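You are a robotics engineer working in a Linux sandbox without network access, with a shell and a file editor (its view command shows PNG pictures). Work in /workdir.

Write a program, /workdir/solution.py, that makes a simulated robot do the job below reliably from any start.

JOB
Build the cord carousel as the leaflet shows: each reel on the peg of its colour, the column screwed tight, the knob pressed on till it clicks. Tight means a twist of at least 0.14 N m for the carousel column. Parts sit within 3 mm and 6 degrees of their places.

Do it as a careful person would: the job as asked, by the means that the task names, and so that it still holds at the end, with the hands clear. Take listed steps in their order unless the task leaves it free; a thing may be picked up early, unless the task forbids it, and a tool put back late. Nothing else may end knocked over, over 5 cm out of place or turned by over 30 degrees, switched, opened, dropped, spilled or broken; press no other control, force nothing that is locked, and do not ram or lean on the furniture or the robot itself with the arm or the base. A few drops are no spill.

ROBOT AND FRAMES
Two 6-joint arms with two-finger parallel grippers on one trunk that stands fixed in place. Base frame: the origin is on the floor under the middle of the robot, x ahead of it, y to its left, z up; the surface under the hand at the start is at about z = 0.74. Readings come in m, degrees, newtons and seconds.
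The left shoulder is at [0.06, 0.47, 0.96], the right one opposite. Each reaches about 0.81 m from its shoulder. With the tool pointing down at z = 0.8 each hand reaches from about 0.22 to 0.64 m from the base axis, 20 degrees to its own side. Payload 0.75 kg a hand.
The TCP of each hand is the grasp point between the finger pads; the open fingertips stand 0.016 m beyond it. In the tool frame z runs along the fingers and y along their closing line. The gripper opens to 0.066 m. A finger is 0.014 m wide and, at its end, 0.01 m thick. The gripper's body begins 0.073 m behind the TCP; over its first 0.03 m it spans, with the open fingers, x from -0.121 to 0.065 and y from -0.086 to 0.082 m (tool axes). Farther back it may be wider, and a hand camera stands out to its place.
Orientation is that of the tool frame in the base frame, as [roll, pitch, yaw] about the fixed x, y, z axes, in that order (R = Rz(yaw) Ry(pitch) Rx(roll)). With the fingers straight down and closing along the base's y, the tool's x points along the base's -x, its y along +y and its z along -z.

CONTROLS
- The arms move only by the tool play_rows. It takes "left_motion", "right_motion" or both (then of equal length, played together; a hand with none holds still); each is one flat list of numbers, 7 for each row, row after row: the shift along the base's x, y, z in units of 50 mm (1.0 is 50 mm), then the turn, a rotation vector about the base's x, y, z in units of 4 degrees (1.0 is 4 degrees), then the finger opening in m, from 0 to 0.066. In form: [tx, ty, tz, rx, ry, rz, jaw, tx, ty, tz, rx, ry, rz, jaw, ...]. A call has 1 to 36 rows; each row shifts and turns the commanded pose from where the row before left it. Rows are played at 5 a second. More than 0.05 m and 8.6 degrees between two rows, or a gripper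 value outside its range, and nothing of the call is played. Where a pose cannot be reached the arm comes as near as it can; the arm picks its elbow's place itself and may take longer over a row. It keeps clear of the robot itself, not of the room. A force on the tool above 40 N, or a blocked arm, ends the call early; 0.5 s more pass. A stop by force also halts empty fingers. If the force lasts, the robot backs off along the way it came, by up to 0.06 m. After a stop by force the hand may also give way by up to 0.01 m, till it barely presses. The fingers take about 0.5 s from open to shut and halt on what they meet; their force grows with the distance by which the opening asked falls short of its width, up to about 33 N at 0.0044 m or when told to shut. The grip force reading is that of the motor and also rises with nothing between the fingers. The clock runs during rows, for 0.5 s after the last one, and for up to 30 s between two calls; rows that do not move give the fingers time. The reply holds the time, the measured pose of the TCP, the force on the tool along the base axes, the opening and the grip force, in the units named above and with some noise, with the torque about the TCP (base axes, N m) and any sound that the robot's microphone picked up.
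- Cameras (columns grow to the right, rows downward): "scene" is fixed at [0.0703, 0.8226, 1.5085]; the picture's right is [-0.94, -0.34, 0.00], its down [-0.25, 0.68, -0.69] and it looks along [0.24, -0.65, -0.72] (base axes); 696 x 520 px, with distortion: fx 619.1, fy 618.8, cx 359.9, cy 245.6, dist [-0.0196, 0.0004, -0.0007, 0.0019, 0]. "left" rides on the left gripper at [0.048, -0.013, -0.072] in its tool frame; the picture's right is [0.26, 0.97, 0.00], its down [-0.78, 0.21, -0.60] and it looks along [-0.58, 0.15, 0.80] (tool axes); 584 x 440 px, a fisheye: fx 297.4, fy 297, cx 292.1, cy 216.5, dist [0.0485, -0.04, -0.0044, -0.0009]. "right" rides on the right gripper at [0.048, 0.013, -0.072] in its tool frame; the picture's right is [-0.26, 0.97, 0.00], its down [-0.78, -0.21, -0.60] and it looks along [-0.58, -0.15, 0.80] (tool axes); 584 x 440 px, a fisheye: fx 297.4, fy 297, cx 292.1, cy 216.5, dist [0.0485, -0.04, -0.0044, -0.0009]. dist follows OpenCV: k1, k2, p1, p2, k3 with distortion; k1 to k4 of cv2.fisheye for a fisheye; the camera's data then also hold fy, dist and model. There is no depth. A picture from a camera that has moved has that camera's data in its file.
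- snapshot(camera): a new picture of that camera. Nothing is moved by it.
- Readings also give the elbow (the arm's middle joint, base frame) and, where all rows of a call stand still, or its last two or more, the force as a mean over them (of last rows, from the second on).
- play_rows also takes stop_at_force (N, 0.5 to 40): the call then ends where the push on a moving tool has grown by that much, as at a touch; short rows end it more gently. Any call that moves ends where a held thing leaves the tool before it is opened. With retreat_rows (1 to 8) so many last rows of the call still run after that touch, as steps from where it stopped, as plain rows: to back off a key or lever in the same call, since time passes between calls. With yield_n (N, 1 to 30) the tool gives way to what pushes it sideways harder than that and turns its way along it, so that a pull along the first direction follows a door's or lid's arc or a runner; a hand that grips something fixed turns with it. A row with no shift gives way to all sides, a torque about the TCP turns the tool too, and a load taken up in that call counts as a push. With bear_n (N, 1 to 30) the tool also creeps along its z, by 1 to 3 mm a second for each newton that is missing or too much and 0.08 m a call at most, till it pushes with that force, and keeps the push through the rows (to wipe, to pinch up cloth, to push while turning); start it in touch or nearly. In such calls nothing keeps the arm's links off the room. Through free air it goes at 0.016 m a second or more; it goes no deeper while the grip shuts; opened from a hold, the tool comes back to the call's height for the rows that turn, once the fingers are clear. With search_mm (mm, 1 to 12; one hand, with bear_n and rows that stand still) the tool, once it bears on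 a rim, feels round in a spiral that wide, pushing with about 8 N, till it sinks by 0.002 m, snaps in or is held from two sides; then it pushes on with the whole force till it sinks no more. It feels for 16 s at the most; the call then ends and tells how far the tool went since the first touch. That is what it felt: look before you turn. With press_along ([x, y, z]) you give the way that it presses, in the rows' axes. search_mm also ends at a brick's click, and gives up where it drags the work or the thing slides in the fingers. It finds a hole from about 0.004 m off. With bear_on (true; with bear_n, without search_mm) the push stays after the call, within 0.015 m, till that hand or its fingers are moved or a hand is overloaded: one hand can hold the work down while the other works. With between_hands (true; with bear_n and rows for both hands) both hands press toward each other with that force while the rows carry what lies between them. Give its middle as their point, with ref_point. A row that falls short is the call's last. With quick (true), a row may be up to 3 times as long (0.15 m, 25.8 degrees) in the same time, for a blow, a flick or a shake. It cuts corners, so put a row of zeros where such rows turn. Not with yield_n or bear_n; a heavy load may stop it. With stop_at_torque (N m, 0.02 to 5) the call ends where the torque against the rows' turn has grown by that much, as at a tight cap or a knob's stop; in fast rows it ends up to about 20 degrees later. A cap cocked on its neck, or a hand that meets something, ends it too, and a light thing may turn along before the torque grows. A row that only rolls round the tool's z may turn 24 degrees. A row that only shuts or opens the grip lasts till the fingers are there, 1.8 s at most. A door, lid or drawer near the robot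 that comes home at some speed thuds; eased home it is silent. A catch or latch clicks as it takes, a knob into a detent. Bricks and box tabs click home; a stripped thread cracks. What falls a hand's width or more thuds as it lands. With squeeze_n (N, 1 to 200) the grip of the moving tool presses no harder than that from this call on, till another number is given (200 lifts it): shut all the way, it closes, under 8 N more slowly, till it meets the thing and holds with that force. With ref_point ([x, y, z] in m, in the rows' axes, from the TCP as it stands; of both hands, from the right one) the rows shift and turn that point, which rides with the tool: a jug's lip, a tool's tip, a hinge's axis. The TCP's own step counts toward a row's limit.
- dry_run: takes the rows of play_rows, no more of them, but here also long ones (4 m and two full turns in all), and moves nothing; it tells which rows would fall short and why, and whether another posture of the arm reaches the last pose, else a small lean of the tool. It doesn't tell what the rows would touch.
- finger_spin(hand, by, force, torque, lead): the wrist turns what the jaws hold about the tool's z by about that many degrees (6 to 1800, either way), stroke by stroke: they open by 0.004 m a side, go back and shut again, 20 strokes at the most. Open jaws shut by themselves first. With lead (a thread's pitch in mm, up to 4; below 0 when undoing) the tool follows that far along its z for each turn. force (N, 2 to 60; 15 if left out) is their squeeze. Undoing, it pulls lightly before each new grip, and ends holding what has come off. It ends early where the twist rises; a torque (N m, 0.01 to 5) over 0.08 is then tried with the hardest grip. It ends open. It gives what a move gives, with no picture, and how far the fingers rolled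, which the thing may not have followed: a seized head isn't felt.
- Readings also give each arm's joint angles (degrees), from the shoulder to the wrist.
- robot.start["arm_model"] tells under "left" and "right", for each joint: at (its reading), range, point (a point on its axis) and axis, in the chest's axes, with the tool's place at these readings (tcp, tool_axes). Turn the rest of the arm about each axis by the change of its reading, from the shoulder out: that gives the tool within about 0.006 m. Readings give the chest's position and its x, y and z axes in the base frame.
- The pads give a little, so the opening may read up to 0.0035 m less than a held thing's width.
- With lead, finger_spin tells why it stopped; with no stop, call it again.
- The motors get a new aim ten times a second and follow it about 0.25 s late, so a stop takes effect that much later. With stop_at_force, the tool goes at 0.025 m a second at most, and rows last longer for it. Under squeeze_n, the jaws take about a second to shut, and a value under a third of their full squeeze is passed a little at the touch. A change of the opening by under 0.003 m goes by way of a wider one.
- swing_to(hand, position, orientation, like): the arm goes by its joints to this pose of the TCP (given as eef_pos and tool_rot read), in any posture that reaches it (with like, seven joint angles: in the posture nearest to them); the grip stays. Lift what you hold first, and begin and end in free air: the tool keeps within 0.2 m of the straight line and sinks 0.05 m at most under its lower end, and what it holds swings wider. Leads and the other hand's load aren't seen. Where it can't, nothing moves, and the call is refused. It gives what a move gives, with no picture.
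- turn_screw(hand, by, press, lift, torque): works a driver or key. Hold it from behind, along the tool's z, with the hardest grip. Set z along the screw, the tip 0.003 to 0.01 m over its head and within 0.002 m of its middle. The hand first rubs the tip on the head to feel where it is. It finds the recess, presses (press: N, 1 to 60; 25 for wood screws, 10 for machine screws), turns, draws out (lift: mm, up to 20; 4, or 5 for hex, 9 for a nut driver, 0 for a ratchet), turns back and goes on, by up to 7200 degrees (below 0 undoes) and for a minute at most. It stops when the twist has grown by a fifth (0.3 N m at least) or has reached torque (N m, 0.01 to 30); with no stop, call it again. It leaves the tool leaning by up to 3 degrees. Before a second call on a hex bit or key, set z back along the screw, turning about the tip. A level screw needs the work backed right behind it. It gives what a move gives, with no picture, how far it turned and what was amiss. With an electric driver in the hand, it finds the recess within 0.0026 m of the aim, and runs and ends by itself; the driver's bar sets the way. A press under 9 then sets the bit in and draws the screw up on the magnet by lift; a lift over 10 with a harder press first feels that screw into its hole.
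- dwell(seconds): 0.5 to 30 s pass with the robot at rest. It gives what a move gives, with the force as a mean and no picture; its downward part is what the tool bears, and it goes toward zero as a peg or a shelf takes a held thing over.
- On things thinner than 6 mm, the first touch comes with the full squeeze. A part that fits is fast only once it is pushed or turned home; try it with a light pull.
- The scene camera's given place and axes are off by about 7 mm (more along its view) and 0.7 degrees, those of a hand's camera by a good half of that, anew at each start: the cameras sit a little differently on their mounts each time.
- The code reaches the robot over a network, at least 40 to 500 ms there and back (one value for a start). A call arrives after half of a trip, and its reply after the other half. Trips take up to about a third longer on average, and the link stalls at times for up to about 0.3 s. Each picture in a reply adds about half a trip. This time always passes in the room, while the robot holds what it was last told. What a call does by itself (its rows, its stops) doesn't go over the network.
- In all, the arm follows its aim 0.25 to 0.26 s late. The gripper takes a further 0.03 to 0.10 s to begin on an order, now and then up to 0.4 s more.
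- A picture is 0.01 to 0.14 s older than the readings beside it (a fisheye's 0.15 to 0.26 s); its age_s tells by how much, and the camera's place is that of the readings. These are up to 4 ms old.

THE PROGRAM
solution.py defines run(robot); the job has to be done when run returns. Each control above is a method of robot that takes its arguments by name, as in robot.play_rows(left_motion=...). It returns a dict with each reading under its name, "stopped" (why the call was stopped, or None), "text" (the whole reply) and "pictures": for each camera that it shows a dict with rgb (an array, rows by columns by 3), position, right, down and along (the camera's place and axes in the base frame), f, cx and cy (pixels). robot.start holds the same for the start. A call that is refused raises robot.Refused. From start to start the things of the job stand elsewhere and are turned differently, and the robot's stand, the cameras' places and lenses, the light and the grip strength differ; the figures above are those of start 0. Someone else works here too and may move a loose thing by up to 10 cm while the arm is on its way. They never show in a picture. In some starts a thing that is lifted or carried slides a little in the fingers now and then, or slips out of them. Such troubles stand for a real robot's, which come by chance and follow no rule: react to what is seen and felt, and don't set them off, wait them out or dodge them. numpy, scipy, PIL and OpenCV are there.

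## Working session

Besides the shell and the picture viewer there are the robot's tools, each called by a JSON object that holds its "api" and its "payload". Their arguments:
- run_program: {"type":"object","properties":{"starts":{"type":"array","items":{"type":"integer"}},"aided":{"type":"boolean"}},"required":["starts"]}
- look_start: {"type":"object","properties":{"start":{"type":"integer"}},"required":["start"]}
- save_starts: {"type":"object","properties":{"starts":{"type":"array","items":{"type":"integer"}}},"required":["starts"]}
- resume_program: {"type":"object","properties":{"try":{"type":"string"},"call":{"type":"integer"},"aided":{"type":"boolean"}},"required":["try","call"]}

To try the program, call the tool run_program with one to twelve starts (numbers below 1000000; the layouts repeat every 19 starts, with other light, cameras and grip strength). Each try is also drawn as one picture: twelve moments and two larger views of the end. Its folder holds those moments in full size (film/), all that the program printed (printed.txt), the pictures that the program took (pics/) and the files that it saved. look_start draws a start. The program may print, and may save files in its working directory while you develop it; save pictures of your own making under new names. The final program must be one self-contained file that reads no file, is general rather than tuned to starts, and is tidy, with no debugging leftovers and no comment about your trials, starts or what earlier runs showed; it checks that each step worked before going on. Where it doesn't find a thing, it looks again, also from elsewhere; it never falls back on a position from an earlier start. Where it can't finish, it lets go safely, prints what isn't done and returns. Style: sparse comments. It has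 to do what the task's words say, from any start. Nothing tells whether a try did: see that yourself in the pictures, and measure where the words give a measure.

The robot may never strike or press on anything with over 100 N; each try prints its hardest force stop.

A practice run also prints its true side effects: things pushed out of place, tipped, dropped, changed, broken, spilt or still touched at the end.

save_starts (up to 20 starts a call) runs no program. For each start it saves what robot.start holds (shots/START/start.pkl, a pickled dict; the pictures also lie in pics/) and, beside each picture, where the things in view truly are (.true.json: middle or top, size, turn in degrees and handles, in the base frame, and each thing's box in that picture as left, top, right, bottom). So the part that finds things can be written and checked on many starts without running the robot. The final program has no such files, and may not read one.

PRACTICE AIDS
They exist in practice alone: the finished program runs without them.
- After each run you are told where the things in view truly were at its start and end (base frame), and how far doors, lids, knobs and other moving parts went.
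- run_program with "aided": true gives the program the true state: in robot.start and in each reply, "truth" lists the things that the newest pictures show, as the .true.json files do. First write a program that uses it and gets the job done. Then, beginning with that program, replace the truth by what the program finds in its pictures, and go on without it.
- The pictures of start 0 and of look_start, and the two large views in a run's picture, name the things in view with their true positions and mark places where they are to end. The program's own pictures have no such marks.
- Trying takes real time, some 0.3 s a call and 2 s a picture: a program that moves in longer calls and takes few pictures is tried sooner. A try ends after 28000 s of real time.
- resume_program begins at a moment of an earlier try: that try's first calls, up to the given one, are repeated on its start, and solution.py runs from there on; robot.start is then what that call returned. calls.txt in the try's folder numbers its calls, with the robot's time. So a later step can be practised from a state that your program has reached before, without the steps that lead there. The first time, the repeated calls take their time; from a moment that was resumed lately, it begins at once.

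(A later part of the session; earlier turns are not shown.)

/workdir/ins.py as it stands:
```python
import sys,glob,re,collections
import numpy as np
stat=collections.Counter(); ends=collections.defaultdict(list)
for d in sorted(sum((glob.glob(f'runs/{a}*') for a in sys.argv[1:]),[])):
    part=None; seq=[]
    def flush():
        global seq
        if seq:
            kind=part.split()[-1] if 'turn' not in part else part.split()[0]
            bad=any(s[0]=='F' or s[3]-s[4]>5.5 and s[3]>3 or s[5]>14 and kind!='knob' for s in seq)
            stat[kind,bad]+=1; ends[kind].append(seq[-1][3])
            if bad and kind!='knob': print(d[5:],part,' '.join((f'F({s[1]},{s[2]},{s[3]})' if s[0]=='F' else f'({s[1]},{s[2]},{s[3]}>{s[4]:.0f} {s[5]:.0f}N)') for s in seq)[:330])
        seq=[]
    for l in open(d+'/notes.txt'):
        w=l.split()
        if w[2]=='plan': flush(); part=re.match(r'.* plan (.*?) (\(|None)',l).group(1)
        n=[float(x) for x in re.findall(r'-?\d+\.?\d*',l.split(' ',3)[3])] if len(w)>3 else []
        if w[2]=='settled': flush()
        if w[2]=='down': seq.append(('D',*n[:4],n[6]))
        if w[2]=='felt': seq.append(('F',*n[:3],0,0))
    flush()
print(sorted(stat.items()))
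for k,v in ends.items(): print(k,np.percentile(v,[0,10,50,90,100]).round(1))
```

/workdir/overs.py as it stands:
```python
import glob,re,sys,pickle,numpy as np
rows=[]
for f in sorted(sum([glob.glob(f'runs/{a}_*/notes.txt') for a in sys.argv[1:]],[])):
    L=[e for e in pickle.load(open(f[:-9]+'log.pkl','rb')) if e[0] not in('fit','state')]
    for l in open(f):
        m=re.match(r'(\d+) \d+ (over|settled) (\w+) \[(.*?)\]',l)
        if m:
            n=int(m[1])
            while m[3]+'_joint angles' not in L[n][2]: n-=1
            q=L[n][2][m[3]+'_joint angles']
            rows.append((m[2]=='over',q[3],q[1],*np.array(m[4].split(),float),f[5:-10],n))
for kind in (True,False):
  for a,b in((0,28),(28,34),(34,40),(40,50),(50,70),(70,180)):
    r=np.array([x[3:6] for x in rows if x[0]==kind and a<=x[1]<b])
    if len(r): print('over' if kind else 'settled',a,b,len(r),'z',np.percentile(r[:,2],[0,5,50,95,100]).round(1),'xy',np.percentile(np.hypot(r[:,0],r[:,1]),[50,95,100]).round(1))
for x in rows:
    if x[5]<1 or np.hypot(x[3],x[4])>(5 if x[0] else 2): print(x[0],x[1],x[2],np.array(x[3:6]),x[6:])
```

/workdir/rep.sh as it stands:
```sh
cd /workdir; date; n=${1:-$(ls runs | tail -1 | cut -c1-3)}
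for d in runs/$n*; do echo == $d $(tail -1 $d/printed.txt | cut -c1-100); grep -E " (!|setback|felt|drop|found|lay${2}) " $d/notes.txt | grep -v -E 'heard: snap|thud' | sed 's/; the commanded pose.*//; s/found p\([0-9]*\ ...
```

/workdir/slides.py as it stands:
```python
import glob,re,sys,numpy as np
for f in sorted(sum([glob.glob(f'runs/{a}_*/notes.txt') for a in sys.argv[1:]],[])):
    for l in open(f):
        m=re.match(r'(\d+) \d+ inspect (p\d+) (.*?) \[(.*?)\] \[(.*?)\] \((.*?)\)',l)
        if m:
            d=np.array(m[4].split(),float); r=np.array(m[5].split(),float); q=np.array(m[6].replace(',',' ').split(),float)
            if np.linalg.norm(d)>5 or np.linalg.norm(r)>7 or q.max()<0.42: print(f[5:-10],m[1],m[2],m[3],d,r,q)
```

{"api": "run_program", "payload": {"starts": [147,148,149,150,151,152,153,154,161,163,164,165]}}

```text
start 147: the program ran to its end; ended at 1061 s after 578 calls; force stops 0; side effects: none; picture: runs/029_start147/film.png
truly, at the start (base frame, m): carousel foot middle [0.46, 0.15, 0.775], turned -90.0 degrees; thrust ring middle [0.451, 0.427, 0.745], turned 49.0 degrees; large turntable middle [0.65, 0.421, 0.757], turned 91.0 degrees; satin cord reel middle [0.339, 0.069, 0.763], turned -178.0 degrees; satin cord reel middle [0.356, 0.316, 0.763], turned 79.0 degrees; satin cord reel middle [0.387, 0.516, 0.763], turned -171.0 degrees; satin cord reel middle [0.465, -0.256, 0.763], turned 155.0 degrees; satin cord reel middle [0.454, 0.321, 0.763], turned -171.0 degrees; small turntable middle [0.612, -0.069, 0.757], turned 95.0 degrees; satin cord reel middle [0.35, -0.056, 0.763], turned -171.0 degrees; satin cord reel middle [0.471, 0.565, 0.763], turned -119.0 degrees; satin cord reel middle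 [0.462, -0.06, 0.763], turned 88.0 degrees; satin cord reel middle [0.364, 0.403, 0.763], turned -170.0 degrees; satin cord reel middle [0.452, -0.172, 0.763], turned 145.0 degrees; carousel column middle [0.6, 0.152, 0.787], turned -141.0 degrees; carousel knob middle [0.572, 0.245, 0.761], turned -6.0 degrees
truly, at the end (base frame, m): carousel foot middle [0.46, 0.15, 0.775], turned -90.0 degrees; large turntable middle [0.46, 0.15, 0.789], turned 59.0 degrees; satin cord reel middle [0.513, 0.118, 0.803], turned -158.0 degrees; satin cord reel middle [0.397, 0.145, 0.803], turned 153.0 degrees; satin cord reel middle [0.445, 0.089, 0.803], turned -171.0 degrees; small turntable middle [0.46, 0.15, 0.87], turned 121.0 degrees; satin cord reel middle [0.514, 0.183, 0.884], turned -140.0 degrees; satin cord reel middle [0.445, 0.211, 0.884], turned -168.0 degrees; satin cord reel middle [0.396, 0.155, 0.884], turned 154.0 degrees; satin cord reel middle [0.435, 0.093, 0.884], turned 152.0 degrees; satin cord reel middle [0.507, 0.11, 0.884], turned 161.0 degrees; carousel knob middle [0.46, 0.15, 0.899], turned -165.0 degrees
done

start 148: the program ran to its end; ended at 1105 s after 570 calls; force stops 0; side effects: none; picture: runs/029_start148/film.png
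truly, at the start (base frame, m): carousel foot middle [0.41, 0.15, 0.775], turned -90.0 degrees; thrust ring middle [0.524, 0.104, 0.745], turned -94.0 degrees; large turntable middle [0.503, 0.377, 0.757], turned -92.0 degrees; satin cord reel middle [0.293, -0.092, 0.763], turned -151.0 degrees; satin cord reel middle [0.336, 0.292, 0.763], turned -164.0 degrees; satin cord reel middle [0.294, 0.54, 0.763], turned -173.0 degrees; satin cord reel middle [0.375, -0.146, 0.763], turned 174.0 degrees; satin cord reel middle [0.287, 0.154, 0.763], turned -160.0 degrees; small turntable middle [0.562, -0.152, 0.757], turned -3.0 degrees; satin cord reel middle [0.409, 0.019, 0.763], turned -3.0 degrees; satin cord reel middle [0.41, 0.563, 0.763], turned -169.0 degrees; satin cord reel middle [0.485, 0.008, 0.763], turned -8.0 degrees; satin cord reel middle [0.331, 0.438, 0.763], turned -37.0 degrees; satin cord reel middle [0.29, 0.002, 0.763], turned -176.0 degrees; carousel column middle [0.539, 0.212, 0.787], turned 180.0 degrees; carousel knob middle [0.599, 0.068, 0.761], turned 5.0 degrees
truly, at the end (base frame, m): carousel foot middle [0.41, 0.15, 0.775], turned -90.0 degrees; large turntable middle [0.41, 0.15, 0.789], turned -117.0 degrees; satin cord reel middle [0.353, 0.178, 0.803], turned -130.0 degrees; satin cord reel middle [0.472, 0.161, 0.803], turned 163.0 degrees; satin cord reel middle [0.419, 0.212, 0.803], turned -141.0 degrees; small turntable middle [0.41, 0.15, 0.87], turned -4.0 degrees; satin cord reel middle [0.406, 0.087, 0.884], turned -11.0 degrees; satin cord reel middle [0.468, 0.127, 0.884], turned 148.0 degrees; satin cord reel middle [0.45, 0.198, 0.884], turned 2.0 degrees; satin cord reel middle [0.377, 0.202, 0.884], turned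 -71.0 degrees; satin cord reel middle [0.349, 0.134, 0.884], turned -161.0 degrees; carousel knob middle [0.41, 0.15, 0.899], turned 49.0 degrees
done

start 149: the program ran to its end; ended at 1064 s after 590 calls; force stops 1, the hardest at 40 N; side effects: none; picture: runs/029_start149/film.png
truly, at the start (base frame, m): carousel foot middle [0.373, -0.004, 0.775], turned 179.0 degrees; thrust ring middle [0.353, 0.186, 0.745], turned 94.0 degrees; large turntable middle [0.522, 0.241, 0.757], turned 88.0 degrees; satin cord reel middle [0.334, -0.15, 0.763], turned -85.0 degrees; satin cord reel middle [0.271, 0.148, 0.763], turned -75.0 degrees; satin cord reel middle [0.22, 0.374, 0.763], turned 23.0 degrees; satin cord reel middle [0.259, -0.419, 0.763], turned -124.0 degrees; satin cord reel middle [0.325, 0.42, 0.763], turned -11.0 degrees; small turntable middle [0.581, -0.272, 0.757], turned 93.0 degrees; satin cord reel middle [0.265, -0.137, 0.763], turned -85.0 degrees; satin cord reel middle [0.361, 0.315, 0.763], turned 131.0 degrees; satin cord reel middle [0.317, -0.308, 0.763], turned -130.0 degrees; satin cord reel middle [0.283, 0.247, 0.763], turned -92.0 degrees; satin cord reel middle [0.414, -0.347, 0.763], turned -25.0 degrees; carousel column middle [0.247, -0.029, 0.787], turned -150.0 degrees; carousel knob middle [0.515, -0.077, 0.761], turned 10.0 degrees
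truly, at the end (base frame, m): carousel foot middle [0.373, -0.004, 0.775], turned 179.0 degrees; large turntable middle [0.373, -0.005, 0.789], turned 54.0 degrees; satin cord reel middle [0.354, -0.064, 0.803], turned -70.0 degrees; satin cord reel middle [0.423, -0.042, 0.803], turned -60.0 degrees; satin cord reel middle [0.424, 0.032, 0.803], turned 128.0 degrees; satin cord reel middle [0.354, 0.055, 0.803], turned -148.0 degrees; satin cord reel middle [0.311, -0.004, 0.803], turned -75.0 degrees; small turntable middle [0.373, -0.004, 0.87], turned 129.0 degrees; satin cord reel middle [0.422, 0.035, 0.884], turned -125.0 degrees; satin cord reel middle [0.351, 0.054, 0.884], turned 111.0 degrees; satin cord reel middle [0.31, -0.008, 0.884], turned -100.0 degrees; satin cord reel middle [0.357, -0.065, 0.884], turned -60.0 degrees; satin cord reel middle [0.426, -0.038, 0.884], turned 6.0 degrees; carousel column middle [0.373, -0.004, 0.844], turned -151.0 degrees; carousel knob middle [0.373, -0.004, 0.899], turned -35.0 degrees
done

start 150: the program ran to its end; ended at 1314 s after 691 calls; force stops 0; side effects: none; picture: runs/029_start150/film.png
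truly, at the start (base frame, m): carousel foot middle [0.492, 0.017, 0.775], turned -95.0 degrees; thrust ring middle [0.624, 0.042, 0.745], turned -154.0 degrees; large turntable middle [0.578, 0.241, 0.757], turned -72.0 degrees; satin cord reel middle [0.356, -0.161, 0.763], turned -74.0 degrees; satin cord reel middle [0.348, 0.168, 0.763], turned 88.0 degrees; satin cord reel middle [0.406, 0.357, 0.763], turned 71.0 degrees; satin cord reel middle [0.496, -0.284, 0.763], turned 35.0 degrees; satin cord reel middle [0.365, 0.457, 0.763], turned -107.0 degrees; small turntable middle [0.644, -0.188, 0.757], turned 1.0 degrees; satin cord reel middle [0.356, -0.036, 0.763], turned 133.0 degrees; satin cord reel middle [0.542, 0.449, 0.763], turned 123.0 degrees; satin cord reel middle [0.436, -0.173, 0.763], turned 21.0 degrees; satin cord reel middle [0.367, 0.277, 0.763], turned 32.0 degrees; satin cord reel middle [0.409, -0.253, 0.763], turned -9.0 degrees; carousel column middle [0.326, 0.102, 0.787], turned -159.0 degrees; carousel knob middle [0.412, 0.199, 0.761], turned 29.0 degrees
truly, at the end (base frame, m): carousel foot middle [0.492, 0.017, 0.775], turned -95.0 degrees; large turntable middle [0.492, 0.017, 0.789], turned -94.0 degrees; satin cord reel middle [0.468, -0.042, 0.803], turned 121.0 degrees; satin cord reel middle [0.54, -0.023, 0.803], turned -18.0 degrees; satin cord reel middle [0.544, 0.05, 0.803], turned 102.0 degrees; small turntable middle [0.491, 0.017, 0.87], turned 4.0 degrees; satin cord reel middle [0.496, -0.046, 0.884], turned 124.0 degrees; satin cord reel middle [0.552, 0.002, 0.884], turned 36.0 degrees; satin cord reel middle [0.524, 0.07, 0.884], turned 28.0 degrees; satin cord reel middle [0.451, 0.064, 0.884],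 turned 21.0 degrees; satin cord reel middle [0.432, -0.007, 0.884], turned 35.0 degrees; carousel knob middle [0.492, 0.017, 0.899], turned -15.0 degrees
done

start 151: the program ran to its end; ended at 1025 s after 556 calls; force stops 0; side effects: none; picture: runs/029_start151/film.png
truly, at the start (base frame, m): carousel foot middle [0.369, 0.09, 0.775], turned -88.0 degrees; thrust ring middle [0.498, 0.112, 0.745], turned -110.0 degrees; large turntable middle [0.488, 0.316, 0.757], turned -79.0 degrees; satin cord reel middle [0.247, -0.067, 0.763], turned 174.0 degrees; satin cord reel middle [0.312, 0.231, 0.763], turned 158.0 degrees; satin cord reel middle [0.251, 0.493, 0.763], turned 71.0 degrees; satin cord reel middle [0.27, -0.323, 0.763], turned -34.0 degrees; satin cord reel middle [0.235, 0.129, 0.763], turned -150.0 degrees; small turntable middle [0.51, -0.129, 0.757], turned -160.0 degrees; satin cord reel middle [0.331, -0.089, 0.763], turned -178.0 degrees; satin cord reel middle [0.349, 0.516, 0.763], turned -164.0 degrees; satin cord reel middle [0.234, 0.04, 0.763], turned 28.0 degrees; satin cord reel middle [0.307, 0.371, 0.763], turned 10.0 degrees; satin cord reel middle [0.264, -0.232, 0.763], turned -96.0 degrees; carousel column middle [0.493, 0.036, 0.787], turned -107.0 degrees; carousel knob middle [0.597, 0.151, 0.761], turned -53.0 degrees
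truly, at the end (base frame, m): carousel foot middle [0.369, 0.09, 0.775], turned -88.0 degrees; large turntable middle [0.369, 0.09, 0.789], turned -110.0 degrees; satin cord reel middle [0.309, 0.111, 0.803], turned 166.0 degrees; satin cord reel middle [0.429, 0.107, 0.803], turned -72.0 degrees; satin cord reel middle [0.371, 0.152, 0.803], turned -169.0 degrees; small turntable middle [0.369, 0.09, 0.87], turned -135.0 degrees; satin cord reel middle [0.325, 0.135, 0.884], turned -131.0 degrees; satin cord reel middle [0.313, 0.062, 0.884], turned 130.0 degrees; satin cord reel middle [0.378, 0.028, 0.884], turned -20.0 degrees; satin cord reel middle [0.431, 0.08, 0.884], turned 23.0 degrees; satin cord reel middle [0.398, 0.146, 0.884], turned -80.0 degrees; carousel knob middle [0.369, 0.09, 0.899], turned -73.0 degrees
done

start 152: the program ran to its end; ended at 1176 s after 660 calls; force stops 0; side effects: none; picture: runs/029_start152/film.png
truly, at the start (base frame, m): carousel foot middle [0.386, 0.118, 0.775], turned -91.0 degrees; thrust ring middle [0.475, 0.237, 0.745], turned -86.0 degrees; large turntable middle [0.496, 0.386, 0.757], turned -86.0 degrees; satin cord reel middle [0.257, -0.069, 0.763], turned -79.0 degrees; satin cord reel middle [0.278, 0.247, 0.763], turned -69.0 degrees; satin cord reel middle [0.241, 0.457, 0.763], turned 102.0 degrees; satin cord reel middle [0.313, -0.225, 0.763], turned -141.0 degrees; satin cord reel middle [0.345, 0.37, 0.763], turned 70.0 degrees; small turntable middle [0.486, -0.126, 0.757], turned -5.0 degrees; satin cord reel middle [0.26, 0.082, 0.763], turned -88.0 degrees; satin cord reel middle [0.41, 0.541, 0.763], turned 147.0 degrees; satin cord reel middle [0.261,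 0.161, 0.763], turned 89.0 degrees; satin cord reel middle [0.261, 0.327, 0.763], turned 13.0 degrees; satin cord reel middle [0.341, -0.077, 0.763], turned 74.0 degrees; carousel column middle [0.553, 0.215, 0.787], turned -92.0 degrees; carousel leaflet middle [0.757, 0.099, 0.873], turned -90.0 degrees
truly, at the end (base frame, m): carousel foot middle [0.374, 0.185, 0.775], turned -93.0 degrees; large turntable middle [0.374, 0.184, 0.789], turned -117.0 degrees; satin cord reel middle [0.318, 0.212, 0.803], turned -78.0 degrees; satin cord reel middle [0.33, 0.139, 0.803], turned -65.0 degrees; satin cord reel middle [0.403, 0.128, 0.803], turned 60.0 degrees; small turntable middle [0.373, 0.185, 0.87], turned 27.0 degrees; satin cord reel middle [0.402, 0.13, 0.884], turned -97.0 degrees; satin cord reel middle [0.435, 0.196, 0.884], turned 74.0 degrees; satin cord reel middle [0.383, 0.247, 0.884], turned 101.0 degrees; satin cord reel middle [0.317, 0.213, 0.884], turned 63.0 degrees; satin cord reel middle [0.33, 0.141, 0.884], turned 113.0 degrees; carousel knob middle [0.374, 0.185, 0.899], turned -57.0 degrees
done

start 153: the program ran to its end; ended at 1030 s after 549 calls; force stops 0; side effects: none; picture: runs/029_start153/film.png
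truly, at the start (base frame, m): carousel foot middle [0.424, 0.082, 0.775], turned -89.0 degrees; thrust ring middle [0.297, 0.001, 0.745], turned 82.0 degrees; large turntable middle [0.545, 0.31, 0.757], turned -70.0 degrees; satin cord reel middle [0.273, -0.202, 0.763], turned 155.0 degrees; satin cord reel middle [0.326, 0.234, 0.763], turned -39.0 degrees; satin cord reel middle [0.327, 0.443, 0.763], turned -60.0 degrees; satin cord reel middle [0.427, -0.286, 0.763], turned -40.0 degrees; satin cord reel middle [0.395, 0.32, 0.763], turned 70.0 degrees; small turntable middle [0.573, -0.182, 0.757], turned -94.0 degrees; satin cord reel middle [0.408, -0.183, 0.763], turned 172.0 degrees; satin cord reel middle [0.439, 0.485, 0.763], turned -18.0 degrees; satin cord reel middle [0.34, -0.09, 0.763], turned 140.0 degrees; satin cord reel middle [0.304, 0.358, 0.763], turned 30.0 degrees; satin cord reel middle [0.314, -0.301, 0.763], turned -61.0 degrees; carousel column middle [0.615, -0.012, 0.787], turned -134.0 degrees; carousel knob middle [0.633, 0.145, 0.761], turned 4.0 degrees
truly, at the end (base frame, m): carousel foot middle [0.424, 0.082, 0.775], turned -89.0 degrees; large turntable middle [0.424, 0.082, 0.789], turned -99.0 degrees; satin cord reel middle [0.362, 0.092, 0.803], turned 116.0 degrees; satin cord reel middle [0.479, 0.111, 0.803], turned -4.0 degrees; satin cord reel middle [0.413, 0.144, 0.803], turned 88.0 degrees; small turntable middle [0.424, 0.082, 0.87], turned -85.0 degrees; satin cord reel middle [0.362, 0.077, 0.884], turned -130.0 degrees; satin cord reel middle [0.41, 0.021, 0.884], turned -70.0 degrees; satin cord reel middle [0.478, 0.05, 0.884], turned 147.0 degrees; satin cord reel middle [0.472, 0.123, 0.884],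 turned 15.0 degrees; satin cord reel middle [0.4, 0.14, 0.884], turned -11.0 degrees; carousel knob middle [0.424, 0.082, 0.899], turned -14.0 degrees
done

start 154: the program ran to its end; ended at 1153 s after 532 calls; force stops 0; side effects: none; picture: runs/029_start154/film.png
truly, at the start (base frame, m): carousel foot middle [0.299, -0.031, 0.775], turned 1.0 degrees; thrust ring middle [0.359, 0.099, 0.745], turned 107.0 degrees; large turntable middle [0.557, 0.267, 0.757], turned -81.0 degrees; satin cord reel middle [0.283, -0.346, 0.763], turned 102.0 degrees; satin cord reel middle [0.241, 0.31, 0.763], turned -103.0 degrees; satin cord reel middle [0.363, 0.432, 0.763], turned -12.0 degrees; satin cord reel middle [0.266, -0.173, 0.763], turned -8.0 degrees; satin cord reel middle [0.441, 0.04, 0.763], turned 5.0 degrees; small turntable middle [0.442, -0.309, 0.757], turned 161.0 degrees; satin cord reel middle [0.423, -0.046, 0.763], turned -93.0 degrees; satin cord reel middle [0.379, 0.283, 0.763], turned -39.0 degrees; satin cord reel middle [0.586, -0.037, 0.763], turned -87.0 degrees; satin cord reel middle [0.388, 0.185, 0.763], turned -68.0 degrees; satin cord reel middle [0.273, -0.264, 0.763], turned 68.0 degrees; carousel column middle [0.519, -0.134, 0.787], turned -49.0 degrees; carousel knob middle [0.556, 0.069, 0.761], turned 124.0 degrees
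truly, at the end (base frame, m): carousel foot middle [0.299, -0.031, 0.775], turned 1.0 degrees; large turntable middle [0.299, -0.031, 0.789], turned -140.0 degrees; satin cord reel middle [0.303, -0.093, 0.803], turned -120.0 degrees; satin cord reel middle [0.36, -0.046, 0.803], turned -10.0 degrees; satin cord reel middle [0.332, 0.022, 0.803], turned 6.0 degrees; small turntable middle [0.299, -0.031, 0.87], turned -151.0 degrees; satin cord reel middle [0.268, 0.025, 0.884], turned -35.0 degrees; satin cord reel middle [0.237, -0.043, 0.884], turned -77.0 degrees; satin cord reel middle [0.291, -0.093, 0.884], turned -79.0 degrees; satin cord reel middle [0.356, -0.058, 0.884], turned -114.0 degrees; satin cord reel middle [0.342, 0.015, 0.884], turned 36.0 degrees; carousel knob middle [0.299, -0.031, 0.899], turned 99.0 degrees
done

start 161: the program ran to its end; ended at 1236 s after 631 calls; force stops 1, the hardest at 40 N; side effects: none; picture: runs/029_start161/film.png
truly, at the start (base frame, m): carousel foot middle [0.46, 0.05, 0.775], turned -90.0 degrees; thrust ring middle [0.331, 0.041, 0.745], turned -164.0 degrees; large turntable middle [0.627, 0.254, 0.757], turned 8.0 degrees; satin cord reel middle [0.431, -0.375, 0.763], turned -92.0 degrees; satin cord reel middle [0.322, 0.238, 0.763], turned -41.0 degrees; satin cord reel middle [0.408, 0.321, 0.763], turned -156.0 degrees; satin cord reel middle [0.358, -0.177, 0.763], turned 148.0 degrees; satin cord reel middle [0.45, 0.216, 0.763], turned 71.0 degrees; small turntable middle [0.619, -0.294, 0.757], turned -151.0 degrees; satin cord reel middle [0.358, -0.094, 0.763], turned -32.0 degrees; satin cord reel middle [0.519, 0.458, 0.763], turned 99.0 degrees; satin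 cord reel middle [0.451, -0.101, 0.763], turned -29.0 degrees; satin cord reel middle [0.387, 0.415, 0.763], turned -51.0 degrees; satin cord reel middle [0.36, -0.294, 0.763], turned -67.0 degrees; carousel column middle [0.59, -0.059, 0.787], turned 94.0 degrees; carousel knob middle [0.616, 0.062, 0.761], turned 128.0 degrees
truly, at the end (base frame, m): carousel foot middle [0.46, 0.05, 0.775], turned -90.0 degrees; large turntable middle [0.46, 0.05, 0.789], turned -19.0 degrees; satin cord reel middle [0.439, -0.009, 0.803], turned -57.0 degrees; satin cord reel middle [0.51, 0.013, 0.803], turned -68.0 degrees; satin cord reel middle [0.397, 0.051, 0.803], turned 30.0 degrees; small turntable middle [0.46, 0.05, 0.87], turned -136.0 degrees; satin cord reel middle [0.416, 0.095, 0.884], turned 8.0 degrees; satin cord reel middle [0.404, 0.022, 0.884], turned 49.0 degrees; satin cord reel middle [0.469, -0.012, 0.884], turned 3.0 degrees; satin cord reel middle [0.521, 0.039, 0.884], turned -142.0 degrees; satin cord reel middle [0.489, 0.106, 0.884], turned -71.0 degrees; carousel knob middle [0.46, 0.05, 0.899], turned 83.0 degrees
done

start 163: the program ran to its end; ended at 1217 s after 510 calls; force stops 0; side effects: none; picture: runs/029_start163/film.png
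truly, at the start (base frame, m): carousel foot middle [0.352, 0.158, 0.775], turned -89.0 degrees; thrust ring middle [0.477, 0.188, 0.745], turned 167.0 degrees; large turntable middle [0.585, 0.427, 0.757], turned 10.0 degrees; satin cord reel middle [0.267, -0.144, 0.763], turned -98.0 degrees; satin cord reel middle [0.604, 0.113, 0.763], turned 45.0 degrees; satin cord reel middle [0.285, 0.544, 0.763], turned -137.0 degrees; satin cord reel middle [0.359, -0.155, 0.763], turned 11.0 degrees; satin cord reel middle [0.369, 0.419, 0.763], turned 79.0 degrees; small turntable middle [0.511, -0.156, 0.757], turned 177.0 degrees; satin cord reel middle [0.259, -0.006, 0.763], turned -94.0 degrees; satin cord reel middle [0.383, 0.299, 0.763], turned -161.0 degrees; satin cord reel middle [0.436, 0.012, 0.763], turned 18.0 degrees; satin cord reel middle [0.293, 0.294, 0.763], turned 25.0 degrees; satin cord reel middle [0.3, -0.239, 0.763], turned 15.0 degrees; carousel column middle [0.52, 0.05, 0.787], turned 6.0 degrees; carousel knob middle [0.341, 0.003, 0.761], turned 73.0 degrees
truly, at the end (base frame, m): large turntable middle [0.352, 0.158, 0.789], turned -33.0 degrees; satin cord reel middle [0.318, 0.105, 0.803], turned -127.0 degrees; satin cord reel middle [0.392, 0.11, 0.803], turned 43.0 degrees; satin cord reel middle [0.292, 0.174, 0.803], turned 0.0 degrees; small turntable middle [0.352, 0.159, 0.87], turned 171.0 degrees; satin cord reel middle [0.362, 0.221, 0.884], turned -67.0 degrees; satin cord reel middle [0.296, 0.187, 0.884], turned 92.0 degrees; satin cord reel middle [0.308, 0.114, 0.884], turned 22.0 degrees; satin cord reel middle [0.38, 0.103, 0.884], turned 60.0 degrees; satin cord reel middle [0.414, 0.169, 0.884], turned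 41.0 degrees; carousel knob middle [0.352, 0.158, 0.899], turned 133.0 degrees
done

start 164: the program ran to its end; ended at 1092 s after 520 calls; force stops 0; side effects: none; picture: runs/029_start164/film.png
truly, at the start (base frame, m): carousel foot middle [0.396, 0.136, 0.775], turned -97.0 degrees; thrust ring middle [0.533, 0.073, 0.745], turned -52.0 degrees; large turntable middle [0.548, 0.369, 0.757], turned -1.0 degrees; satin cord reel middle [0.24, 0.197, 0.763], turned 118.0 degrees; satin cord reel middle [0.26, 0.288, 0.763], turned -62.0 degrees; satin cord reel middle [0.264, 0.467, 0.763], turned -168.0 degrees; satin cord reel middle [0.514, -0.226, 0.763], turned -33.0 degrees; satin cord reel middle [0.4, 0.543, 0.763], turned -109.0 degrees; small turntable middle [0.414, -0.075, 0.757], turned -96.0 degrees; satin cord reel middle [0.371, 0.326, 0.763], turned 56.0 degrees; satin cord reel middle [0.366, 0.455, 0.763], turned -65.0 degrees; satin cord reel middle [0.37, -0.279, 0.763], turned -128.0 degrees; satin cord reel middle [0.261, 0.385, 0.763], turned 27.0 degrees; satin cord reel middle [0.253, -0.001, 0.763], turned 139.0 degrees; carousel column middle [0.613, 0.151, 0.787], turned 25.0 degrees
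truly, at the end (base frame, m): carousel foot middle [0.397, 0.136, 0.775], turned -97.0 degrees; large turntable middle [0.396, 0.136, 0.789], turned -34.0 degrees; satin cord reel middle [0.361, 0.084, 0.803], turned 99.0 degrees; satin cord reel middle [0.435, 0.087, 0.803], turned -63.0 degrees; satin cord reel middle [0.336, 0.153, 0.803], turned 155.0 degrees; small turntable middle [0.396, 0.136, 0.87], turned -82.0 degrees; satin cord reel middle [0.334, 0.127, 0.884], turned 31.0 degrees; satin cord reel middle [0.385, 0.075, 0.884], turned -112.0 degrees; satin cord reel middle [0.452, 0.106, 0.884], turned -68.0 degrees; satin cord reel middle [0.442, 0.18, 0.884], turned 13.0 degrees; satin cord reel middle [0.369, 0.194, 0.884], turned 129.0 degrees; carousel knob middle [0.397, 0.136, 0.899], turned -133.0 degrees
done

start 165: the program ran to its end; ended at 917 s after 492 calls; force stops 0; side effects: none; picture: runs/029_start165/film.png
truly, at the start (base frame, m): carousel foot middle [0.378, -0.025, 0.775], turned -98.0 degrees; thrust ring middle [0.562, 0.032, 0.745], turned -63.0 degrees; large turntable middle [0.591, 0.21, 0.757], turned -5.0 degrees; satin cord reel middle [0.587, -0.099, 0.763], turned 67.0 degrees; satin cord reel middle [0.311, 0.168, 0.763], turned -35.0 degrees; satin cord reel middle [0.512, 0.39, 0.763], turned -17.0 degrees; satin cord reel middle [0.39, -0.398, 0.763], turned 16.0 degrees; satin cord reel middle [0.423, 0.205, 0.763], turned 10.0 degrees; small turntable middle [0.556, -0.349, 0.757], turned 176.0 degrees; satin cord reel middle [0.311, -0.165, 0.763], turned 36.0 degrees; satin cord reel middle [0.373, 0.306, 0.763], turned -36.0 degrees; satin cord reel middle [0.409, -0.286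, 0.763], turned -10.0 degrees; satin cord reel middle [0.428, 0.433, 0.763], turned 43.0 degrees; satin cord reel middle [0.295, -0.344, 0.763], turned -131.0 degrees; carousel column middle [0.39, -0.152, 0.787], turned -175.0 degrees; carousel knob middle [0.412, 0.126, 0.761], turned 15.0 degrees
truly, at the end (base frame, m): carousel foot middle [0.378, -0.025, 0.775], turned -98.0 degrees; large turntable middle [0.378, -0.025, 0.789], turned -36.0 degrees; satin cord reel middle [0.341, -0.077, 0.803], turned 87.0 degrees; satin cord reel middle [0.415, -0.075, 0.803], turned -58.0 degrees; satin cord reel middle [0.437, -0.005, 0.803], turned -60.0 degrees; satin cord reel middle [0.378, 0.038, 0.803], turned 50.0 degrees; satin cord reel middle [0.318, -0.006, 0.803], turned -40.0 degrees; small turntable middle [0.377, -0.025, 0.87], turned -141.0 degrees; satin cord reel middle [0.338, 0.024, 0.884], turned 73.0 degrees; satin cord reel middle [0.319, -0.048, 0.884], turned -69.0 degrees; satin cord reel middle [0.381, -0.088, 0.884], turned -9.0 degrees; satin cord reel middle [0.438, -0.041, 0.884], turned 48.0 degrees; satin cord reel middle [0.411, 0.027, 0.884], turned -92.0 degrees; carousel knob middle [0.378, -0.025, 0.899], turned 87.0 degrees
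done
```

```bash
cd /workdir; cat o2.txt | grep -E "TROUBLE|SETBACK" | head; tail -5 o2.txt; bash rep.sh 029 | cut -c1-130 | grep -v -E "held thing left|torque grew|it sank" | head -80
```

```text
14 80 rin:l0 lar:l8 red:l8 ora:l0 yel:l0 pin:r36(8.5) whi:l0 [col 2 l16] col:l0 S:l0/280 sma:- [sma 18 r30 B1] [blu 2 r8] sma:- [sma 14 r30] sma:l30 gre:l8 tea:l0 blu:l0 pur:l0 bla:- [bla 1 r0] bla:l8 kno:l-20
16 44 rin:l8 lar:l8 red:r0 ora:l0 yel:l0 pin:r0 whi:l16 col:l8 S:l0/280 sma:r8 gre:r23 tea:l0 blu:r0 pur:l16 bla:r8 kno:r23
18 75 rin:l8 lar:l0 red:l0 ora:l0 yel:l0 pin:r30(7.5) whi:l0 [blu 0 l0] [col 2 l16] col:l0 S:l0/280 sma:r23 gre:l16 tea:l0 blu:l0 pur:l0 bla:- [bla 2 r-10] bla:l8 kno:l16
1 49 rin:l0 lar:l0 red:r23 ora:l0 yel:l8 pin:- [pin 0 r0] pin:l0 whi:l0 col:r42(10.5) S:l0/280 sma:r30 gre:r16 tea:l8 blu:l16 pur:l0 bla:r36(11.6) [bla 0 r0] bla:l8 kno:l23
3 50 rin:l8 lar:l0 red:l16 ora:l0 yel:l0 pin:r36(7.6) whi:l0 col:l0 S:l0/280 sma:l42(10.4) [sma 4 r16] sma:l16 gre:l0 tea:l0 blu:r52(15.3) [blu 0 r0] blu:l0 pur:l0 bla:l8 kno:l30
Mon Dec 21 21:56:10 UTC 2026
== runs/029_start147 done
390 715 small turntable SLIP
397 737 found p99 small turntable [ 0.5  0.2 -0. ] 0.0 False
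339 616 twists [ 0.  28.8 31.8 32.9 30.9 33.9 31.  42.9]
== runs/029_start148 done
520 990 knob does not slide home
535 1032 found p135 knob [-2.6  2.4  2.6] 3.4 True
341 654 twists [ 0.  15.  19.  29.  21.  28.  30.  26.9 36.  26.  37.  37.  24.  38.  33.  33.9 41.8]
== runs/029_start149 done
58 133 ring SLIP
64 142 found p28 ring [-6.4 45.8 -0. ] 0.0 False
198 351 yellow reel does not slide home
293 522 ! play_rows stopped in row 1 (right hand): the force on the tool passed its limit at 40 N (the readings are from after the
493 893 blue reel GONE
499 903 found p124 blue reel [47.1 41.9 -0. ] 0.0 False
425 767 twists [ 0.  27.3 30.2 29.2 31.3 29.2 31.1 42.3]
== runs/029_start150 done
188 405 pink reel GONE
194 420 found p61 pink reel [-13.9 -57.5  -0. ] 0.0 False
512 951 twists [ 0.  31.  35.  30.8 39.  26.7 36.1 40.1]
== runs/029_start151 done
374 700 twists [ 0.  23.  23.9 23.9 27.9 36.9 44. ]
== runs/029_start152 done
59 131 foot GONE
72 152 found p31 foot [-12.7  66.5 -69.3] 0.0 False
84 170 ring SLIP
96 198 found p41 ring [-56.4 -67.1 -45.9] 28.79 True
478 874 small turntable SLIP
484 886 found p133 small turntable [ 0.6 -0.7 -0. ] 0.0 False
432 787 twists [ 0.  34.3 52.2]
== runs/029_start153 done
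191 367 pink reel GONE
197 380 found p61 pink reel [-6.  59.3 -0. ] 0.0 False
366 700 twists [ 0.  16.1 18.  16.  20.  14.9 18.  21.  28.  34.  34.9 44.1]
== runs/029_start154 done
360 790 twists [ 0.  24.  25.  29.  31.  31.  33.  29.  32.  29.  29.  33.  30.  34.1 34.1 34.1 38.  42.1]
== runs/029_start161 done
407 800 ! play_rows stopped in row 1 (left hand): the force on the tool passed its limit at 40 N (the readings are from after the 
408 801 left arm was held up: stopped in row 1 (left hand): the force on the tool passed its limit at 40 N (the readings are from 
559 1094 black reel GONE
565 1105 found p122 black reel [ -8.5 -50.2  -0. ] 0.0 False
429 827 twists [ 0.  19.8 27.2 30.9 30.4 30.3 33.3 38.9 31.1 27.9 27.7 37.8 28.8 27.3 38.7 46.2]
== runs/029_start163 done
331 788 twists [ 0.  13.3 28.1 27.1 34.1 32.1 33.1 28.1 30.1 32.1 37.1 34.1 39.1 45.1]
== runs/029_start164 done
339 736 twists [ 0.  23.  20.  23.  22.  25.  27.  23.  22.  26.9 51. ]
== runs/029_start165 done
325 617 twists [ 0.  20.  24.9 32.9 28.9 28.  24.9 32.9 45.9]
```

```bash
cd /workdir; python ins.py 029 | tail -20; python slides.py 029 | tail -20; python overs.py 029 | tail -10; grep -B12 -A8 "passed its limit" runs/029_start1{49,61}/notes.txt | cut -c1-200
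```

```text
029_start148 small turntable (0.4,0.6,34.8>33 -1N) (-0.3,-0.6,23.7>25 -2N) (0.1,-0.2,15.6>14 6N) (0.3,0.1,10.1>6 3N) (0.5,0.3,6.1>0 4N) (0.4,0.1,2.4>-2 2N) (0.4,0.2,1.5>-5 5N)
029_start149 yellow reel (0.4,-0.8,25.0>18 7N) (1.2,-1.4,24.9>15 10N)
029_start149 yellow reel (1.1,-0.2,24.7>18 12N) (2.9,-2.5,24.2>15 14N)
029_start149 yellow reel (1.9,-1.0,24.8>19 7N) (2.3,-1.8,24.6>15 10N)
029_start153 column (1.3,1.5,6.5>0 5N) (0.6,0.3,0.6>-2 5N)
029_start153 small turntable (0.9,1.4,36.8>33 4N) (-0.1,0.8,28.3>27 -2N) (0.7,0.5,21.5>18 2N) (0.5,0.6,15.8>12 3N) (0.1,0.8,12.6>6 8N) (0.3,0.9,10.9>3 10N) (-0.2,-0.0,1.5>1 -5N)
029_start154 large turntable (0.5,-0.8,34.0>33 1N) (0.7,-0.7,24.2>24 1N) (0.2,-0.8,14.6>14 3N) (0.2,-0.9,11.4>5 10N) (0.0,-0.9,10.6>1 14N) (0.2,0.2,1.1>1 -4N)
029_start161 orange reel (-0.0,-0.5,22.1>20 4N) (2.3,-2.1,18.0>12 5N) (1.6,-0.8,10.6>8 4N) (2.0,-0.9,1.2>1 4N)
029_start161 small turntable (0.4,1.2,35.6>32 5N) (0.3,0.8,29.1>26 3N) (0.1,1.0,22.3>19 1N) (0.7,0.6,17.5>12 5N) (1.0,0.7,16.8>7 8N) (-0.4,-0.1,6.8>6 -6N) (-0.1,0.3,0.4>-2 3N)
029_start163 teal reel (0.7,-0.7,21.7>20 6N) (1.9,-0.4,12.9>12 5N) (2.1,-0.6,6.4>3 8N) (2.1,-0.7,4.7>-2 12N) (2.3,-1.5,4.4>-2 8N) (2.3,-1.6,3.5>-5 18N)
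029_start164 blue reel (-1.4,1.4,23.6>18 6N) (-0.6,2.7,22.8>14 7N) (-0.1,3.0,22.0>12 5N)
[(('column', False), 11), (('column', True), 1), (('knob', False), 10), (('knob', True), 3), (('large', False), 11), (('large', True), 1), (('reel', False), 118), (('reel', True), 6), (('ring', False), 12), (('small', False), 9), (('small', True), 3)]
ring [-0.6 -0.4  0.3  0.8  1.5]
large [0.1 0.2 0.6 1.7 1.8]
reel [-1.4 -0.8  0.2  1.8 24.9]
column [-0.2  0.   0.5  1.   1.8]
small [0.2 0.4 0.9 1.5 1.6]
knob [-0.7 -0.3  1.1  2.3  3.5]
029_start148 97 p37 large turntable [ 1.1  1.7 -0.4] [-0.3 -0.3 -8. ] [0.32 0.67]
029_start149 244 p76 pink reel [ 1.4  0.2 10.3] [-0.8 -0.1  0.1] [0.39 0.66]
029_start150 246 p77 column [0.2 0.3 0. ] [ 0.1  0.  -0. ] [0.39 0.36 0.32 0.14 0.3  0.2  0.14 0.16 0.03]
029_start150 249 p78 column [ 0.  -0.3  0.2] [ 0.  0. -0.] [0.37 0.33 0.3  0.13 0.2  0.29 0.16 0.15 0.03]
029_start151 257 p78 column [ 0.  -0.5  0.6] [ 0.3  0.  -0. ] [0.41 0.35 0.32 0.25 0.32 0.2  0.29 0.11 0.25]
029_start152 265 p90 pink reel [0.4 0.2 5.5] [-0.6 -0.2  0. ] [0.63 0.59]
029_start152 323 p108 column [ 0.5 -0.2  0.4] [0.  0.2 0. ] [0.4  0.32 0.27 0.04 0.28 0.35 0.28 0.26 0.26]
029_start153 385 p91 small turntable [0.6 0.2 0.6] [ 4.2 -0.1  7.3] [0.27 0.68]
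029_start154 94 p34 large turntable [ 1.7  0.4 -0.1] [0.3 5.  6.7] [0.66 0.63]
029_start154 239 p75 column [-0.6  0.2 -0.4] [-0.2 -0.2  0. ] [0.41 0.37 0.33 0.08 0.24 0.2  0.25 0.15 0.3 ]
029_start163 211 p68 column [ 0.3  0.1 -0.1] [ 0.  -0.2 -0. ] [0.41 0.38 0.33 0.11 0.33 0.29 0.32 0.13 0.14]
029_start163 476 p118 black reel [0.6 0.4 6.2] [-0.6  0.4 -0. ] [0.68 0.69]
029_start164 221 p74 column [ 0.3 -0.1  0. ] [ 0.1  1.1 -0. ] [0.4  0.35 0.32 0.24 0.29 0.32 0.32 0.18 0.11]
029_start165 130 p44 orange reel [ 8.8 -0.8 19.6] [ 1.  -0.7 -0.4] [0.14 0.37 0.64]
029_start165 150 p49 yellow reel [-5.1  0.8  1.5] [-0.5 -2.3  0.1] [0.73 0.69]
False 40.6 58.4 [0.3 2.3 5.6] ('029_start151', 181)
False 52.0 50.2 [ 1.3 -1.6  6.5] ('029_start153', 140)
False 115.7 5.5 [-0.6 -2.2  2.6] ('029_start154', 455)
False 77.7 28.7 [-2.   0.9  3.3] ('029_start154', 523)
False 57.2 45.8 [-0.  -2.4  1.9] ('029_start161', 258)
False 111.2 11.5 [-2.  -0.6  3.2] ('029_start163', 218)
False 39.0 52.6 [-2.7  0.5  1.7] ('029_start164', 429)
False 37.8 53.5 [-2.4 -0.5  0.6] ('029_start164', 444)
False 82.8 38.1 [-0.8  1.9  3.7] ('029_start165', 66)
False 33.1 59.3 [-0.5  1.5  0.3] ('029_start165', 137)
runs/029_start149/notes.txt-275 482 down left [-0.3 -0.3 19.1] 18 [0.9, -3.2, 3.8]
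runs/029_start149/notes.txt-276 483 down left [-0.5  0.2  9.1] 9 [-1.2, 1.8, 4.1]
runs/029_start149/notes.txt-277 484 down left [-0.3 -0.5  1.8] -1 [1.5, -1.7, 5.5]
runs/029_start149/notes.txt-280 488 sight p84 white reel [ 0.7 -1.1  0. ] [0. 0. 0.] (0.77, 183.0)
runs/029_start149/notes.txt-280 488 relay column 0.1 [ 246. -412.  740.] [] right 0
runs/029_start149/notes.txt-283 507 sight p85 column [-0.  0.  0.] [0. 0. 0.] (0.76, 124.0)
runs/029_start149/notes.txt-285 509 sight p86 column [0.1 0.2 0. ] [0. 0. 0.] (0.6, 157.0)
runs/029_start149/notes.txt-285 509 grasp right [-0.6  0.7 -1.7]
runs/029_start149/notes.txt-286 511 shut right 10.8
runs/029_start149/notes.txt-288 512 inspect p87 column [-0.1  0.8 -0.1] [0.3 0.  0. ] (0.64, 0.6)
runs/029_start149/notes.txt-290 519 inspect p88 column [ 0.1 -0.1 -0.2] [ 0.1 -0.1  0. ] (0.68, 0.65)
runs/029_start149/notes.txt-292 522 set right [ 1.3  1.  -0.2]
runs/029_start149/notes.txt:293 522 ! play_rows stopped in row 1 (right hand): the force on the tool passed its limit at 40 N (the readings are from after the stop); the commanded pose is now the meas
runs/029_start149/notes.txt-297 526 sight p89 column [0.1 0.9 0. ] [0. 0. 0.] (0.72, 115.0)
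runs/029_start149/notes.txt-297 526 plan column (0.2, 'right', 0)
runs/029_start149/notes.txt-299 533 sight p90 column [-0.3 -0.1  0. ] [0. 0. 0.] (0.72, 117.0)
runs/029_start149/notes.txt-301 535 sight p91 column [-0.1  0.4  0. ] [0. 0. 0.] (0.67, 158.0)
runs/029_start149/notes.txt-301 535 grasp right [0.5 0.3 0.6]
runs/029_start149/notes.txt-302 536 shut right 11.5
runs/029_start149/notes.txt-304 538 inspect p92 column [-0.2  0.4 -0.1] [0.1 0.  0. ] (0.72, 0.67)
runs/029_start149/notes.txt-306 546 inspect p93 column [ 0.1  0.2 -0.2] [-0.1  0.1  0. ] (0.47, 0.44, 0.27, 0.17, 0.4, 0.29, 0.39, 0.09, 0.21)
--
runs/029_start161/notes.txt-383 758 ran 77 -0.0 [-0.3 -0.5 -4.4] 11.4
runs/029_start161/notes.txt-384 760 ran 113 0.01 [-0.5  1.1 -4.3] 10.2
runs/029_start161/notes.txt-385 762 ran 149 0.04 [ 0.6  1.5 -3.9] 10.3
runs/029_start161/notes.txt-388 770 sight p85 large turntable [-0.1 -0.2  0. ] [ 0.   0.  -0.1] (0.52, 791.0)
runs/029_start161/notes.txt-392 776 shut left 34.5 [ 0.1 -0.3 -1.3] 0.04
runs/029_start161/notes.txt-394 777 twists [ 0.  -2.7  0.1]
runs/029_start161/notes.txt-396 781 ran 40 0.0 [-0.3 -0.4 -1.2] 11.5
runs/029_start161/notes.txt-397 783 ran 76 0.01 [-0.3 -0.4 -0.9] 11.1
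runs/029_start161/notes.txt-398 785 ! play_rows stopped in row 5 (left hand): the torque grew by the amount asked; the commanded pose is now the measured one 
runs/029_start161/notes.txt-399 786 ran 103 0.04 [-0.3 -0.4 -0.7] 11.2
runs/029_start161/notes.txt-402 793 sight p86 large turntable [0.2 0.4 0. ] [0.  0.  0.1] (0.48, 787.0)
runs/029_start161/notes.txt-406 799 shut left 34.8 [ 0.8  0.6 -5.1] 0.01
runs/029_start161/notes.txt:407 800 ! play_rows stopped in row 1 (left hand): the force on the tool passed its limit at 40 N (the readings are from after the stop); the commanded pose is now the measu
runs/029_start161/notes.txt:408 801 setback the left arm was held up: stopped in row 1 (left hand): the force on the tool passed its limit at 40 N (the readings are from after the stop); the commanded
runs/029_start161/notes.txt-408 801 strokes left 8 160.0
runs/029_start161/notes.txt-410 805 sight p87 large turntable [-0.  -0.5  0. ] [0. 0. 0.] (0.66, 705.0)
runs/029_start161/notes.txt-414 813 shut left 34.3 [ 1.2  0.3 -0. ] -0.06
runs/029_start161/notes.txt-429 827 twists [ 0.  19.8 27.2 30.9 30.4 30.3 33.3 38.9 31.1 27.9 27.7 37.8 28.8 27.3 38.7 46.2]
runs/029_start161/notes.txt-432 831 plan small turntable (4.6, 'right', 30)
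runs/029_start161/notes.txt-435 846 sight p88 large turntable [-0.8 -1.6  0. ] [0.  0.  0.1] (0.75, 464.0)
runs/029_start161/notes.txt-437 852 sight p89 small turntable [-0.9  0.5  0. ] [ 0.  0. -0.] (0.72, 446.0)
runs/029_start161/notes.txt-439 854 sight p90 small turntable [0.7 0.5 0. ] [ 0.  0. -0.] (0.66, 467.0)
```

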